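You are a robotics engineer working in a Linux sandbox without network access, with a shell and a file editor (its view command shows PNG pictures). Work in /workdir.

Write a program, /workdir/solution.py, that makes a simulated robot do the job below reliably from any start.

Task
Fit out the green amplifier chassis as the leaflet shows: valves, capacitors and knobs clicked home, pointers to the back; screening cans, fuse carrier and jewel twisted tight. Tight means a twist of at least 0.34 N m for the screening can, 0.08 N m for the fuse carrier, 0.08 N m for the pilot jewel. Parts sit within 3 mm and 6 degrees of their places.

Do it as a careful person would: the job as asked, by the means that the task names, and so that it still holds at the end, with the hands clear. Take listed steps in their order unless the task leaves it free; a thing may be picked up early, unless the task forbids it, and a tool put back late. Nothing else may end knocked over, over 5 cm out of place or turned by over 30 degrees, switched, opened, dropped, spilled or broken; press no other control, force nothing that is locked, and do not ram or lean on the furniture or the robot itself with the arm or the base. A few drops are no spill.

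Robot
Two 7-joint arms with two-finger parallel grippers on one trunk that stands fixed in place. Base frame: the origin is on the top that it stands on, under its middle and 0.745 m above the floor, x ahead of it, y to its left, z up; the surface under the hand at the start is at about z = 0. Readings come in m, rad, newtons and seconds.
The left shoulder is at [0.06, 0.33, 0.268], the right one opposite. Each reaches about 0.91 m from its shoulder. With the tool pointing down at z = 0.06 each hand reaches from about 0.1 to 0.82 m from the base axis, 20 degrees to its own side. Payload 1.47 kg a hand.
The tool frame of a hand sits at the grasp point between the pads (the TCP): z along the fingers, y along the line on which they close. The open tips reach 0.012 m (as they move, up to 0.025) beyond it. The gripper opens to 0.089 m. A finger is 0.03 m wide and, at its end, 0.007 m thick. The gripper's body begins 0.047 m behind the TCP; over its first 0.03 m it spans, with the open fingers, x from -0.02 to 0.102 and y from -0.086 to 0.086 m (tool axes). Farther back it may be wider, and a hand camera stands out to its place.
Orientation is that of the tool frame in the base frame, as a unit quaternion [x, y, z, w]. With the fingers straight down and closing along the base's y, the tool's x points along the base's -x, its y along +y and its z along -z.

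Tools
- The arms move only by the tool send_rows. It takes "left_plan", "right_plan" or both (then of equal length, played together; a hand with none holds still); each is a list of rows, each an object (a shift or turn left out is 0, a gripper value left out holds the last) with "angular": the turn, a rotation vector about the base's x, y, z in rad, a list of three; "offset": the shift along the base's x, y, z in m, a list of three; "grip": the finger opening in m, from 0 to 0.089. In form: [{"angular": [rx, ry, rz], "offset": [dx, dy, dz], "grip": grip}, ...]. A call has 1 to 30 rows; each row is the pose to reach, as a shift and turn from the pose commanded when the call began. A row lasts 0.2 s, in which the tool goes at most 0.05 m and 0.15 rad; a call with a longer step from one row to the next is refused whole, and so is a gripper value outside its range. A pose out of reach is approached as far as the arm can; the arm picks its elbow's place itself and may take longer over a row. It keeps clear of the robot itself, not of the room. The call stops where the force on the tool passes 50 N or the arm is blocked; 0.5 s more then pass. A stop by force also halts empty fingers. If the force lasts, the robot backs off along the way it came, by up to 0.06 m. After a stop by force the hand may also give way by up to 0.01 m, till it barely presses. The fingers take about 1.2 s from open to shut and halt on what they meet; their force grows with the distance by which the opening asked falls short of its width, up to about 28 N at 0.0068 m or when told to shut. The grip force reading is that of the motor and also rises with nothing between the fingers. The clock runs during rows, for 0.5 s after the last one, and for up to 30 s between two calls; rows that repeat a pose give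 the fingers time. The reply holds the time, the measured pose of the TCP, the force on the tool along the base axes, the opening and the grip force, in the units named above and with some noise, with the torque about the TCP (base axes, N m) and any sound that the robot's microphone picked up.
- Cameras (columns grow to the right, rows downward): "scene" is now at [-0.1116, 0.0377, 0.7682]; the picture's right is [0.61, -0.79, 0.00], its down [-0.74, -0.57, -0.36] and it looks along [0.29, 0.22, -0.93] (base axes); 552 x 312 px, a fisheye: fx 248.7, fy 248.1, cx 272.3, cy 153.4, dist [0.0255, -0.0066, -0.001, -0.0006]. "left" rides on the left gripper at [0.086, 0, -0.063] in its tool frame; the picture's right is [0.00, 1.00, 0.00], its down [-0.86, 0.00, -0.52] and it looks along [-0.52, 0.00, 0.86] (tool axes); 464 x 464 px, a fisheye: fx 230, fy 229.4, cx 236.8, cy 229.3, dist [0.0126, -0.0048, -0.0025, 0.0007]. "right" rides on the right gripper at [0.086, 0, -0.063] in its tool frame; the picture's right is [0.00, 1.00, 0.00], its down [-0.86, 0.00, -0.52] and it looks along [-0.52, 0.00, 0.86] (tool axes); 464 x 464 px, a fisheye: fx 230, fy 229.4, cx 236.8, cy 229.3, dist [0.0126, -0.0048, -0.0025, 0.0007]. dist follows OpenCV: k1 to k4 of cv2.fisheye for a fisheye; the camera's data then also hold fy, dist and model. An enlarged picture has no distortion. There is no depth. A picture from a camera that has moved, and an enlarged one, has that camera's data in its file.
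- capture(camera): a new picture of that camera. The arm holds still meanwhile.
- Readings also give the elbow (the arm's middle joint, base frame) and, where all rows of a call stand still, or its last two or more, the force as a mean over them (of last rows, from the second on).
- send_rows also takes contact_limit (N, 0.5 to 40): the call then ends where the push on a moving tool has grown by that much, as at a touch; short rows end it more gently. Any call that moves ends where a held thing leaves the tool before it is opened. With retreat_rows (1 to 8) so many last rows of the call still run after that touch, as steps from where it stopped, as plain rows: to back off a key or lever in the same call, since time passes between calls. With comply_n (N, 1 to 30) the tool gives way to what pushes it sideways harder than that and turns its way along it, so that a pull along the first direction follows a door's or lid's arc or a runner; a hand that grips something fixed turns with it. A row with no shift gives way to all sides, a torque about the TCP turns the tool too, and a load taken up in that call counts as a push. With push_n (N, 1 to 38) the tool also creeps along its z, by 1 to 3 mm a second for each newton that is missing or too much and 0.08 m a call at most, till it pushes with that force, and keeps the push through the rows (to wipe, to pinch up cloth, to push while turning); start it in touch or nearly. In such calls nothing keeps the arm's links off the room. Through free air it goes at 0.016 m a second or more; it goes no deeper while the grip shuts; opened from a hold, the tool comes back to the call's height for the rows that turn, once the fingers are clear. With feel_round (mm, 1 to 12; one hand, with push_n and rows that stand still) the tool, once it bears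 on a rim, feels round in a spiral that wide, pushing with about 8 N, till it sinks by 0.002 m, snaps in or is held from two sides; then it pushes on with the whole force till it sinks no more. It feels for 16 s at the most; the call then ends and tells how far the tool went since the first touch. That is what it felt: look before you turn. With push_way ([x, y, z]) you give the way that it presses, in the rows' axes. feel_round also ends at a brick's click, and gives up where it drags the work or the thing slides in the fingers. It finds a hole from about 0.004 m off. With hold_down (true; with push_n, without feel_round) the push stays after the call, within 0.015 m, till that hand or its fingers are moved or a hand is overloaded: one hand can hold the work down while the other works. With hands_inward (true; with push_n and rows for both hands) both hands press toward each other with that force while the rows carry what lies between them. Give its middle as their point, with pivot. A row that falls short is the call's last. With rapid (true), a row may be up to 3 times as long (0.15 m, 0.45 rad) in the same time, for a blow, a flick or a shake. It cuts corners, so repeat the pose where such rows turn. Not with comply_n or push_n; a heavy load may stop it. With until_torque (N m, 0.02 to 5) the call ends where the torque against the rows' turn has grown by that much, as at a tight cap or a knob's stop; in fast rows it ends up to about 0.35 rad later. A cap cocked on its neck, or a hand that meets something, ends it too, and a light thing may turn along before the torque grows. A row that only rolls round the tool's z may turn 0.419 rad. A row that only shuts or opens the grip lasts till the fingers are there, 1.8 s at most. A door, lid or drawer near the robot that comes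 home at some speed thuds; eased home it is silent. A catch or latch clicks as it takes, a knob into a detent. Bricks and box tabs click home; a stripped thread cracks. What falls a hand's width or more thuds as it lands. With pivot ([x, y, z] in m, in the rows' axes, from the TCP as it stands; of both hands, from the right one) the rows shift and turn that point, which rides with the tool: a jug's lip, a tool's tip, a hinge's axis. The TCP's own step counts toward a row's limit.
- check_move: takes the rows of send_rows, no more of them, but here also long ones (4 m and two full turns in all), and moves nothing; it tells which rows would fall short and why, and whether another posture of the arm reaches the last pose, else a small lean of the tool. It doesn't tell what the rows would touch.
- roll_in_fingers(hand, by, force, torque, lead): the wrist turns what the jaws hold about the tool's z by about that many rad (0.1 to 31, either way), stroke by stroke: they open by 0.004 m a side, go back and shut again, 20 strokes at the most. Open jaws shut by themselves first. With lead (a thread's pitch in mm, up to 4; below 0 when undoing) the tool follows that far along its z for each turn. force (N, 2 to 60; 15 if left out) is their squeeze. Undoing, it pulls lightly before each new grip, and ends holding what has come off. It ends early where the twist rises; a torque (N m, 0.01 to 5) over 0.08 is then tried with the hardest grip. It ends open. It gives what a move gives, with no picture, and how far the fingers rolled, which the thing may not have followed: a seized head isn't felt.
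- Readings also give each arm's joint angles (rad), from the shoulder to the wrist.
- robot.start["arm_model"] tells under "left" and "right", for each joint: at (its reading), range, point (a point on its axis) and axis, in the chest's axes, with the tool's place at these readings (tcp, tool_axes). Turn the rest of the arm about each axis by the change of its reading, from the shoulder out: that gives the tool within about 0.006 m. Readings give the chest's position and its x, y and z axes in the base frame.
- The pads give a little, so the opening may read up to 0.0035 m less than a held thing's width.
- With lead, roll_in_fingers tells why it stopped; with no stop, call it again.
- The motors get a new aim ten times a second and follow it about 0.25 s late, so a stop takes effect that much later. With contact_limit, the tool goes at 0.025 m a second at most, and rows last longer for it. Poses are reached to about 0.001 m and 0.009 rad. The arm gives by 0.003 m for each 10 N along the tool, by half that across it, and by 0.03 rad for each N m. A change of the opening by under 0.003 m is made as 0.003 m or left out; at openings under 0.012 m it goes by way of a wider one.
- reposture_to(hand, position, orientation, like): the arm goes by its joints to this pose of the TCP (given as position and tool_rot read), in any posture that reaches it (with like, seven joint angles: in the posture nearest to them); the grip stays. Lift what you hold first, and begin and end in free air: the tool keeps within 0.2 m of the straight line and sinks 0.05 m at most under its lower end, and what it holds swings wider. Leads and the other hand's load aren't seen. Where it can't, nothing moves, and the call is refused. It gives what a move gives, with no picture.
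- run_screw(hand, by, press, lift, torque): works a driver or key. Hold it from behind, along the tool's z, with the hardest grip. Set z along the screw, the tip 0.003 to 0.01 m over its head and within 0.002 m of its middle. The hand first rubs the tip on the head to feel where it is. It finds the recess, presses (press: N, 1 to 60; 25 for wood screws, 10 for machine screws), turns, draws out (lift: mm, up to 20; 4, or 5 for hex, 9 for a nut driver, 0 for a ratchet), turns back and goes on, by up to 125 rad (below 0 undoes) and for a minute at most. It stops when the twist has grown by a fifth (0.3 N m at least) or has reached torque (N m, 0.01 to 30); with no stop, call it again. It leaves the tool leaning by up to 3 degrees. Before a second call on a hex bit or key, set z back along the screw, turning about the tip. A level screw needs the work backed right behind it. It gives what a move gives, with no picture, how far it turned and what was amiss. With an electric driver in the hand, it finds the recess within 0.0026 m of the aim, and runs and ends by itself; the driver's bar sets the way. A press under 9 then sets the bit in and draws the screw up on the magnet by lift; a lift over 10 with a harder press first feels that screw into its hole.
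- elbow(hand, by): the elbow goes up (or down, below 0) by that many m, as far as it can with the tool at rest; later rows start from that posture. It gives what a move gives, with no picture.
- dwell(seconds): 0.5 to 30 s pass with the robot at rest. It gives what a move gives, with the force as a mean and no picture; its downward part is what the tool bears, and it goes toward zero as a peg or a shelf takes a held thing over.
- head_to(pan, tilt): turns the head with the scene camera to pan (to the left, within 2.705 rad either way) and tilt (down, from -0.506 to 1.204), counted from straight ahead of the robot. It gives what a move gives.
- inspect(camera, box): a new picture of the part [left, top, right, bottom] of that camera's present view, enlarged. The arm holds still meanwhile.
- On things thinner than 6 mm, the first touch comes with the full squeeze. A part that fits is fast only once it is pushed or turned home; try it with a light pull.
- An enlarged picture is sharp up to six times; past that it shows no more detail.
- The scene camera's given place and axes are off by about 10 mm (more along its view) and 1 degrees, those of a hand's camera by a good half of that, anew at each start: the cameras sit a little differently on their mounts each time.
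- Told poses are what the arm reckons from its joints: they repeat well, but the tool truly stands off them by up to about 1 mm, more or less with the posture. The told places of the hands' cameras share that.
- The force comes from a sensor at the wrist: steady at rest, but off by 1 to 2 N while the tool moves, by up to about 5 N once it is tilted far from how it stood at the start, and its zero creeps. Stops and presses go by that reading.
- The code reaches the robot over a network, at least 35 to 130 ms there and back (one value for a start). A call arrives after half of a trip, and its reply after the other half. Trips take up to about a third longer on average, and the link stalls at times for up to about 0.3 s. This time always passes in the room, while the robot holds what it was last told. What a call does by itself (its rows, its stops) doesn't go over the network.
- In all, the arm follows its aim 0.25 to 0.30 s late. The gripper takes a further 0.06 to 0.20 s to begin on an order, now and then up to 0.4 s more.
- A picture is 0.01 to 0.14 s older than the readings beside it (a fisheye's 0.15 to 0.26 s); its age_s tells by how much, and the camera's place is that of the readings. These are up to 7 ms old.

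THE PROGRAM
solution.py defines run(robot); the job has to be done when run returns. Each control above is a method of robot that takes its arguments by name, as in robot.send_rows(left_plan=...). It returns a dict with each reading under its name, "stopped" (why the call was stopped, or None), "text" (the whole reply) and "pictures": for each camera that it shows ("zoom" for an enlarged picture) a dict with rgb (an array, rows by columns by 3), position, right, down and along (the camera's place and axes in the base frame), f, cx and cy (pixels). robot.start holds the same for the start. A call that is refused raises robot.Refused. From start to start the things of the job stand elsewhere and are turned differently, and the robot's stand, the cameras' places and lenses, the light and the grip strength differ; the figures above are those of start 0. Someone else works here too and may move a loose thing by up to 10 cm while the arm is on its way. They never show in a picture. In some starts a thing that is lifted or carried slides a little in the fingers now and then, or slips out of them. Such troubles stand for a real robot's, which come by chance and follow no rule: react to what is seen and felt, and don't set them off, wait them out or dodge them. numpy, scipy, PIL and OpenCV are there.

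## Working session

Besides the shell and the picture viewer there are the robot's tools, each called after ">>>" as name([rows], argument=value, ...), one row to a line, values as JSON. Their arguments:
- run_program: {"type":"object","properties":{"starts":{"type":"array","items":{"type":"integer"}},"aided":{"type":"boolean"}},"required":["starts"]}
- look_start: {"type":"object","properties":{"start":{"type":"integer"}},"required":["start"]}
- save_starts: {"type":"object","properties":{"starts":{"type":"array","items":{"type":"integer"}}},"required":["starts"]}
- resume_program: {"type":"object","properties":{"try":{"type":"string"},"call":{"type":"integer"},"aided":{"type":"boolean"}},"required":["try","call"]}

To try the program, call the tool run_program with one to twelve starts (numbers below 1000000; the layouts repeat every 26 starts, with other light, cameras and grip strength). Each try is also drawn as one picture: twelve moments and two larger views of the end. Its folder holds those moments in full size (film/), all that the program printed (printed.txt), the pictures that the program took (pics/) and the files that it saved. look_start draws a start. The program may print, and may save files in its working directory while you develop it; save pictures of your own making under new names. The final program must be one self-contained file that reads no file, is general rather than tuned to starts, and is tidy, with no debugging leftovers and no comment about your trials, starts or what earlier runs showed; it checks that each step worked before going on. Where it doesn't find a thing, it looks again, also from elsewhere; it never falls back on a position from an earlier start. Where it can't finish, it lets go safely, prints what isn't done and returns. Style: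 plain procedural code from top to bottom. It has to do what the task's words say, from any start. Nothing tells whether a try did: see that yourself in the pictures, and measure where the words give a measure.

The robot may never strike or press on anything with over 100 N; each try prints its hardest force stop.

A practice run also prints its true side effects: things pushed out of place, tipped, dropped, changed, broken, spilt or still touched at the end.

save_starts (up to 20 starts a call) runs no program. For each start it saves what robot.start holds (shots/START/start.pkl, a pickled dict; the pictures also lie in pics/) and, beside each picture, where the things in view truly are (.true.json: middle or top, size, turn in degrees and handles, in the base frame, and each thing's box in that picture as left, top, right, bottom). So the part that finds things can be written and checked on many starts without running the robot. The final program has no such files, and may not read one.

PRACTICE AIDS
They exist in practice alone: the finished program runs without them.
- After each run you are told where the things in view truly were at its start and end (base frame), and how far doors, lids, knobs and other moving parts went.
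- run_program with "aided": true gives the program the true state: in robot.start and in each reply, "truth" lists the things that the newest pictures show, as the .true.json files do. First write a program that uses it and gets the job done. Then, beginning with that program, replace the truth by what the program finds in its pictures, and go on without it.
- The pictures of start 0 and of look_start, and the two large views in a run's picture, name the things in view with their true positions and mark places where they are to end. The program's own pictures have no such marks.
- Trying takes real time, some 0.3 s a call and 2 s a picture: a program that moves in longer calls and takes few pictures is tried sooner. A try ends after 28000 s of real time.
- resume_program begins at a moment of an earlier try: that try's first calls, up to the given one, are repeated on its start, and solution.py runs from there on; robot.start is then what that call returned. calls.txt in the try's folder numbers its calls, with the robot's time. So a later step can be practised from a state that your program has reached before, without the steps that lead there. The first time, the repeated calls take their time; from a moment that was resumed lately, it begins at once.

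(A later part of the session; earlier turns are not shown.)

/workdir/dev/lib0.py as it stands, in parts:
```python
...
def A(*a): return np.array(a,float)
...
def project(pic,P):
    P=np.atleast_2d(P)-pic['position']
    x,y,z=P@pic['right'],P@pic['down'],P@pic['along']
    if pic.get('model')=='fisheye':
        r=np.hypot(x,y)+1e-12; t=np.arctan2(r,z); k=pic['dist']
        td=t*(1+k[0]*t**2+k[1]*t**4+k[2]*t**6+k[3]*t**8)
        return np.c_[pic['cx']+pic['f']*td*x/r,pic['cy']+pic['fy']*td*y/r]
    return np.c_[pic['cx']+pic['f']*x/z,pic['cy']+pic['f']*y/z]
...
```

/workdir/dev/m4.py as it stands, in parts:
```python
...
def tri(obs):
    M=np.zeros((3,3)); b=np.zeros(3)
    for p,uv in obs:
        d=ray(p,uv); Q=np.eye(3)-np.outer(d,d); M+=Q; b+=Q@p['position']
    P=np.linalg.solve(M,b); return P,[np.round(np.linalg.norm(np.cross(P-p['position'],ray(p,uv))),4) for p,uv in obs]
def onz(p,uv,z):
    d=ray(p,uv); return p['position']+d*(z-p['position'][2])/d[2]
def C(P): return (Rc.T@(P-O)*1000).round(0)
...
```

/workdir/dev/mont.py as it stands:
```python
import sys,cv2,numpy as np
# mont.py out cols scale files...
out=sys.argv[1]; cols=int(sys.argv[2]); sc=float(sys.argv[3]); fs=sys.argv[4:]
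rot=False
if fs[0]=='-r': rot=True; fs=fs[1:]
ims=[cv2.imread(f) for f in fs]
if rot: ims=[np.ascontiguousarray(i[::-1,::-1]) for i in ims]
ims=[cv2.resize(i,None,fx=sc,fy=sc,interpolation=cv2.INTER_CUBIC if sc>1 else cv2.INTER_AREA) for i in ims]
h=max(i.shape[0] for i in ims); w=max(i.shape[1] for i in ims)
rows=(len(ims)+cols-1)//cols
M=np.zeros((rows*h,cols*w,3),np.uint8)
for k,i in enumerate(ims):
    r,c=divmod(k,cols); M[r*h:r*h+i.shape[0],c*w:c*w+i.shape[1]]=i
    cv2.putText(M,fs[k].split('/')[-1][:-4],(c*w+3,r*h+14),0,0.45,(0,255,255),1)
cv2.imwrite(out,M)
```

>>> run_program(starts=[24])

```text
start 24: the program ran to its end; ended at 44 s after 35 calls; force stops 0; side effects: none; picture: runs/017_start24/film.png
truly, at the start (base frame, m): brown-footed valve middle [0.672, 0.531, 0.028], turned -109.0 degrees; black-footed valve middle [0.456, 0.545, 0.016], turned 163.0 degrees; black-footed valve middle [0.412, 0.402, 0.028], turned 117.0 degrees; small glass valve middle [0.66, 0.361, 0.049], turned -135.0 degrees; screening can middle [0.422, -0.048, 0.015], turned 105.0 degrees; small glass valve middle [0.61, 0.411, 0.049], turned -135.0 degrees; screening can middle [0.234, -0.081, 0.026], turned -164.0 degrees; small glass valve middle [0.561, 0.46, 0.049], turned -135.0 degrees; screening can middle [0.193, 0.276, 0.015], turned -25.0 degrees; tall can capacitor middle [0.906, 0.413, 0.018], turned 167.0 degrees; tall can capacitor middle [0.75, 0.311, 0.017], turned -45.0 degrees; pointer knob middle [0.284, -0.038, 0.023], turned -44.0 degrees; pointer knob middle [0.203, 0.03, 0.023], turned -165.0 degrees; pointer knob middle [0.181, -0.034, 0.023], turned 46.0 degrees; pointer knob middle [0.257, 0.228, 0.023], turned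 145.0 degrees; fuse carrier middle [0.024, 0.205, 0.012], turned 130.0 degrees
truly, at the end (base frame, m): brown-footed valve middle [0.672, 0.531, 0.028], turned -109.0 degrees; black-footed valve middle [0.456, 0.545, 0.016], turned 163.0 degrees; black-footed valve middle [0.412, 0.402, 0.028], turned 117.0 degrees; screening can middle [0.422, -0.048, 0.015], turned 105.0 degrees; small glass valve middle [0.61, 0.411, 0.049], turned -135.0 degrees; screening can middle [0.234, -0.081, 0.026], turned -164.0 degrees; small glass valve middle [0.561, 0.46, 0.049], turned -135.0 degrees; screening can middle [0.193, 0.276, 0.015], turned -25.0 degrees; tall can capacitor middle [0.906, 0.413, 0.018], turned 167.0 degrees; tall can capacitor middle [0.75, 0.311, 0.017], turned -45.0 degrees; pointer knob middle [0.284, -0.038, 0.023], turned -44.0 degrees; pointer knob middle [0.203, 0.03, 0.023], turned -165.0 degrees; pointer knob middle [0.181, -0.034, 0.023], turned 46.0 degrees; pointer knob middle [0.257, 0.228, 0.023], turned 145.0 degrees; fuse carrier middle [0.024, 0.205, 0.012], turned 130.0 degrees; pilot jewel middle [0.317, 0.105, 0.024], turned -68.0 degrees
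by 0.136 m and 0.716 rad; another posture of the arm reaches the last pose)"}
(0.024, 0.205, 0) {'stopped': None, 'text': "left hand would fall short: row 1, 2 (row 1: the arm would meet the robot's body; short by 0.051 m and 0.436 rad; no clear posture reaches the last pose from here; it does with the tool turned by [0.524, 0.0, 0.0] rad about the base axes)"}
(0.078, 0.233, -90) {'stopped': None, 'text': "left hand would fall short: row 1, 2 (row 1: the arm would meet the robot's body; short by 0.129 m and 1.292 rad; no clear posture reaches the last pose from here; it does with the tool turned by [0.367, 0.367, 0.0] rad about the base axes)"}
(0.078, 0.233, -30) {'stopped': None, 'text': "left hand would fall short: row 1, 2 (row 1: the arm would meet the robot's body; short by 0.047 m and 0.576 rad; no clear posture reaches the last pose from here)"}
(0.153, 0.233, -45) {'stopped': None, 'text': 'left hand would fall short: row 2 (row 2: joint 2, 4 at its end (1 is at the shoulder); short by 0.076 m and 0.0 rad; another posture of the arm reaches the last pose)'}
(0.181, 0.325, 0) {'stopped': None, 'text': "left hand would fall short: row 2 (row 2: the arm would meet the robot's body; short by 0.19 m and 0.0 rad; no clear posture reaches the last pose from here; it does with the tool turned by [-0.192, 0.192, 0.0] rad about the base axes)"}
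(0.181, 0.325, 90) {'stopped': None, 'text': "left hand would fall short: row 1, 2 (row 1: the arm would meet the robot's body; short by 0.032 m and 0.122 rad; no clear posture reaches the last pose from here)"}
(0.181, 0.325, 180) {'stopped': None, 'text': "left hand would fall short: row 1, 2 (row 1: the arm would meet the robot's body; short by 0.047 m and 0.192 rad; no clear posture reaches the last pose from here)"}
(0.065, -0.05, 0) {'stopped': None, 'text': "left hand would fall short: row 2 (row 2: the arm would meet the robot's body; short by 0.033 m and 0.0 rad; no clear posture reaches the last pose from here)"}
(0.065, -0.05, 180) {'stopped': None, 'text': "left hand would fall short: row 1, 2 (row 1: the arm would meet the robot's body; short by 0.107 m and 0.279 rad; no clear posture reaches the last pose from here)"}
(0.072, 0.0, 180) {'stopped': None, 'text': "left hand would fall short: row 1, 2 (row 1: the arm would meet the robot's body; short by 0.069 m and 0.209 rad; no clear posture reaches the last pose from here; it does with the tool turned by [-0.367, 0.367, 0.0] rad about the base axes)"}
```

```bash
cd /workdir; head -4 runs/017_start24/printed.txt | cut -c1-300; ls runs/017_start24/pics/*png; python3 dev/mont.py dev/v.png 3 1 $(ls runs/017_start24/pics/*png | tail -7)
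```

```text
[0.0497, -0.5602, 0.4204] [-0.112, -1.15, -0.506, 2.037, -0.55, 2.129, -2.046] [-0.1901, -0.3269, 0.4299]
(0.024, 0.205, -90) {'stopped': None, 'text': "left hand would fall short: row 1, 2 (row 1: the arm would meet the robot's body; short by 0.163 m and 1.361 rad; another posture of the arm reaches the last pose)"}
(0.024, 0.205, -140) {'stopped': None, 'text': "left hand would fall short: row 1, 2 (row 1: the arm would meet the robot's body; short by 0.136 m and 0.716 rad; another posture of the arm reaches the last pose)"}
(0.024, 0.205, 0) {'stopped': None, 'text': "left hand would fall short: row 1, 2 (row 1: the arm would meet the robot's body; short by 0.051 m and 0.436 rad; no clear posture reaches the last pose from here; it does with the tool turned by [0.524, 0.0, 0.0] rad about the base axes)"}
runs/017_start24/pics/000_left.png
runs/017_start24/pics/000_right.png
runs/017_start24/pics/000_scene.png
runs/017_start24/pics/019_scene.png
runs/017_start24/pics/021_scene.png
runs/017_start24/pics/023_scene.png
runs/017_start24/pics/026_left.png
runs/017_start24/pics/032_left.png
runs/017_start24/pics/035_left.png
runs/017_start24/pics/040_left.png
```

View /workdir/dev/v.png

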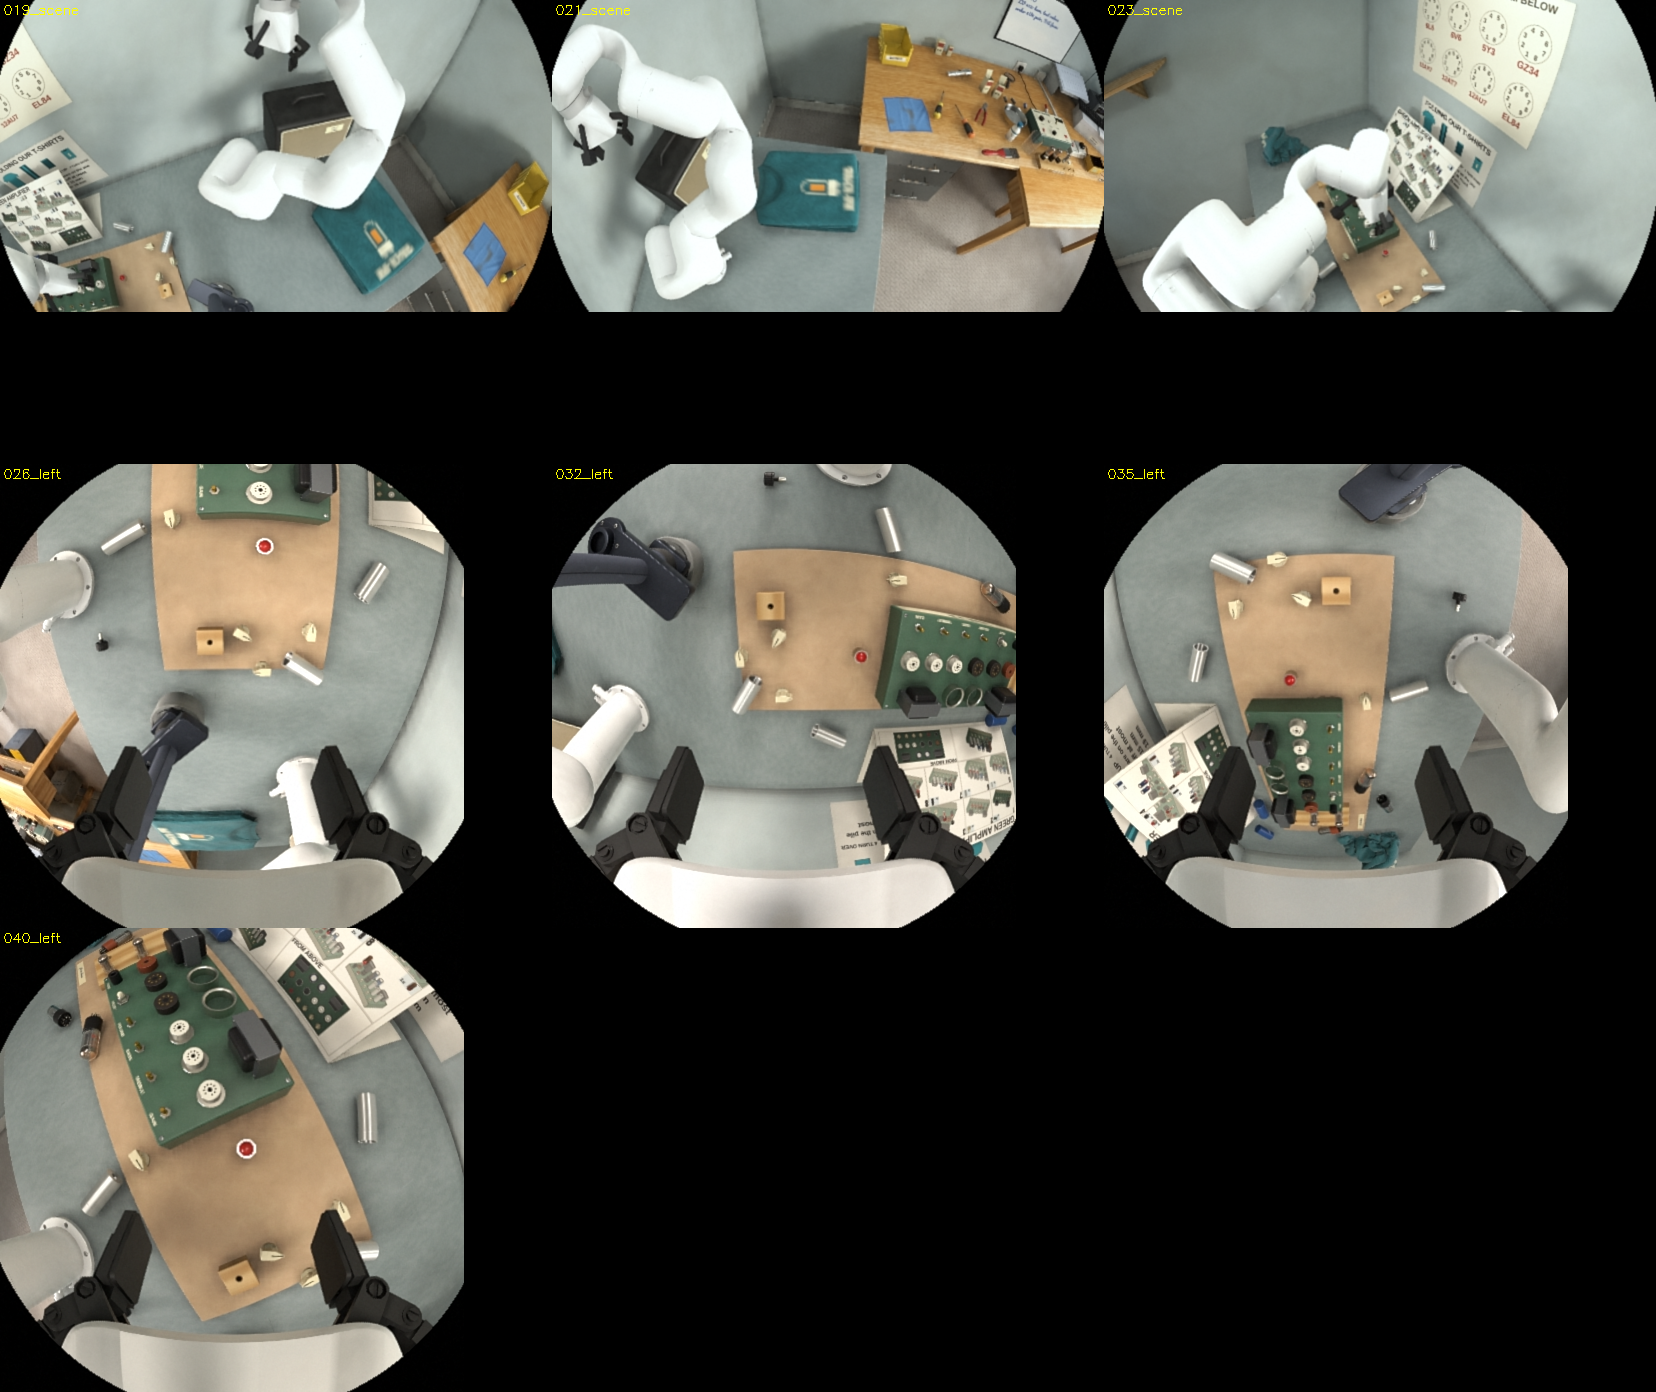

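```bash
cd /workdir; cat > /tmp/pole.py <<'EOF'
import sys; sys.path.insert(0,'dev')
from m4 import *
L=pickle.load(open('runs/017_start24/log.pkl','rb'))
ims=[]
for p,box in ((L[3],(60,210,260,410)),(L[4],(0,0,200,200)),(L[5],(180,0,380,200))):
    im=cv2.resize(p['rgb'][box[1]:box[3],box[0]:box[2],::-1],None,fx=3,fy=3,interpolation=cv2.INTER_CUBIC); im=np.clip(255*(im/255.)**0.6,0,255).astype(np.uint8).copy()
    for z in np.arange(0,0.31,0.05):
        u=(project(p,A(0,0,z))[0]-box[:2])*3; cv2.circle(im,tuple(map(int,u)),3,(0,255,255),-1)
    a=np.linspace(0,6.3,40); u=(project(p,np.c_[0.05*np.cos(a),0.05*np.sin(a),0*a])-box[:2])*3; cv2.polylines(im,[u.astype(np.int32)],True,(0,255,0))
    ims.append(im); print(p['position'])
cv2.imwrite('dev/v.png',np.hstack(ims))
EOF
python3 /tmp/pole.py
```

```text
[0.2621 0.1116 0.3623]
[0.1409 0.1118 0.3621]
[0.1403 0.0385 0.3619]
```

View /workdir/dev/v.png

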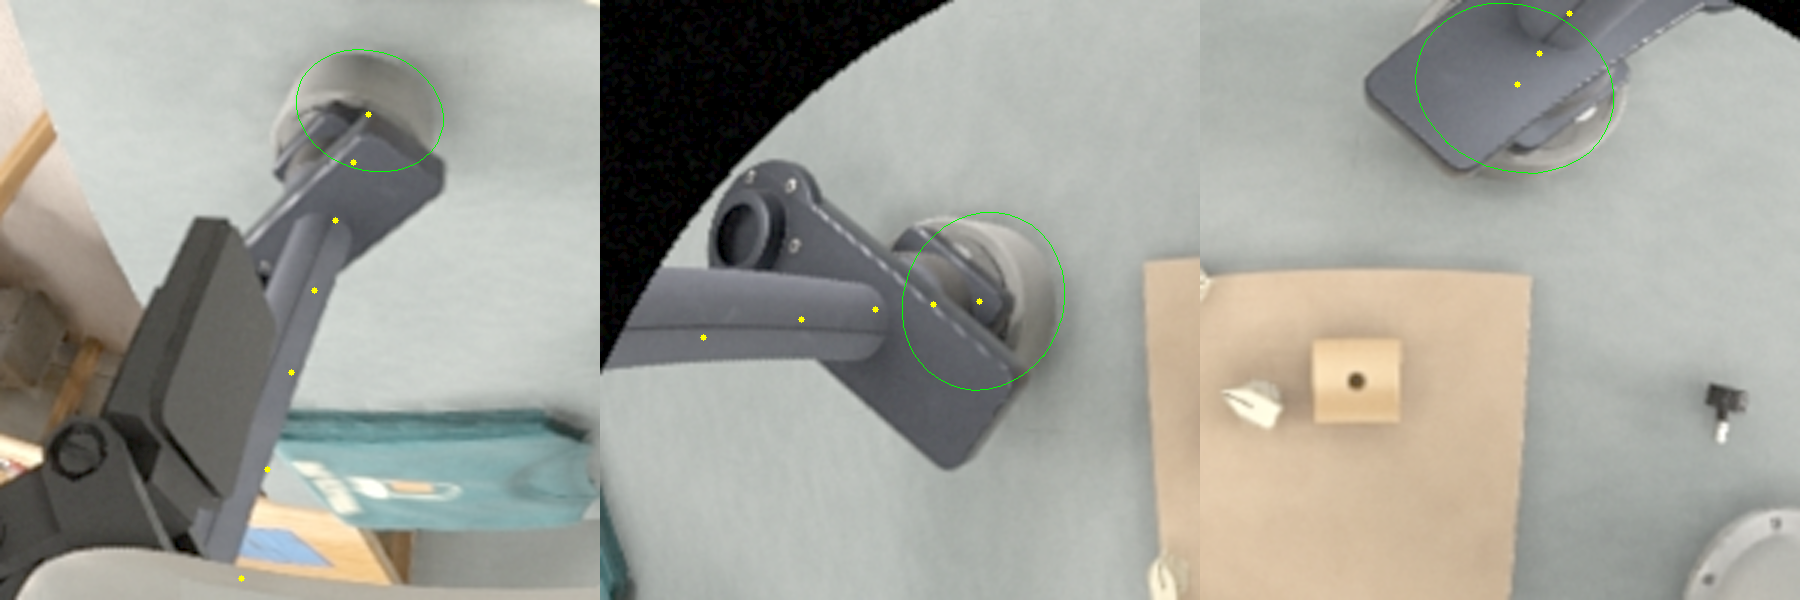

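```bash
cd /workdir; cat > /tmp/pole2.py <<'EOF'
import sys; sys.path.insert(0,'dev')
from m4 import *
L=pickle.load(open('runs/017_start24/log.pkl','rb'))
a=lambda u,v:(L[3],A(u/3+60,v/3+210)); b=lambda u,v:(L[4],A((u-600)/3,v/3)); c=lambda u,v:(L[5],A((u-1200)/3+180,v/3))
print('corner1',tri([a(448,185),b(948,475),c(1362,88)]))
print('corner2',tri([a(372,130),b(1018,385),c(1460,173)]))
print('pole foot',tri([a(322,235),b(855,322),c(1555,15)]))
print('disc',onz(*b(748,215),0.1))
for z in (0.2,0.25,0.3): print(onz(*b(605,318),z),onz(*a(215,555),z))
# head camera view of pole: from start pictures
for s in (0,22):
    p=pickle.load(open(f'shots/{s}/start.pkl','rb'))['pictures']['scene']; print(p['position'])
print('left base',[ (onz(L[3],A(*u),0.008)).round(3) for u in [(93,116),(68,88),(75,150)]])
print('right base',[ (onz(L[4],A(*u),0.008)).round(3) for u in [(97,244),(70,222),(92,262)]])
print('wall',[C(onz(L[4],A(*u),0)) for u in [(120,316),(200,323),(290,323)]],[C(onz(L[3],A(*u),0)) for u in [(440,150),(420,220),(385,295)]])
EOF
python3 /tmp/pole2.py
```

```text
corner1 (array([ 0.0821, -0.0184,  0.123 ]), [np.float64(0.0044), np.float64(0.0053), np.float64(0.0041)])
corner2 (array([0.082 , 0.0262, 0.1211]), [np.float64(0.0047), np.float64(0.0036), np.float64(0.0035)])
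pole foot (array([0.0131, 0.0047, 0.1264]), [np.float64(0.0053), np.float64(0.0043), np.float64(0.0061)])
disc [-0.0954 -0.0056  0.1   ]
[-0.0544 -0.0229  0.2   ] [-0.367  -0.1262  0.2   ]
[0.0059 0.0187 0.25  ] [-0.1732 -0.053   0.25  ]
[0.0661 0.0602 0.3   ] [0.0206 0.0203 0.3   ]
[-0.1116  0.0377  0.7682]
[-0.0674  0.0333  0.8124]
left base [array([0.097, 0.284, 0.008]), array([0.106, 0.363, 0.008]), array([0.022, 0.283, 0.008])]
right base [array([ 0.106, -0.282,  0.008]), array([ 0.027, -0.283,  0.008]), array([ 0.118, -0.344,  0.008])]
wall [array([648., 388.,   0.]), array([408., 384.,   0.]), array([166., 385.,   0.])] [array([252., 375.,   0.]), array([418., 375.,   0.]), array([658., 372.,   0.])]
```

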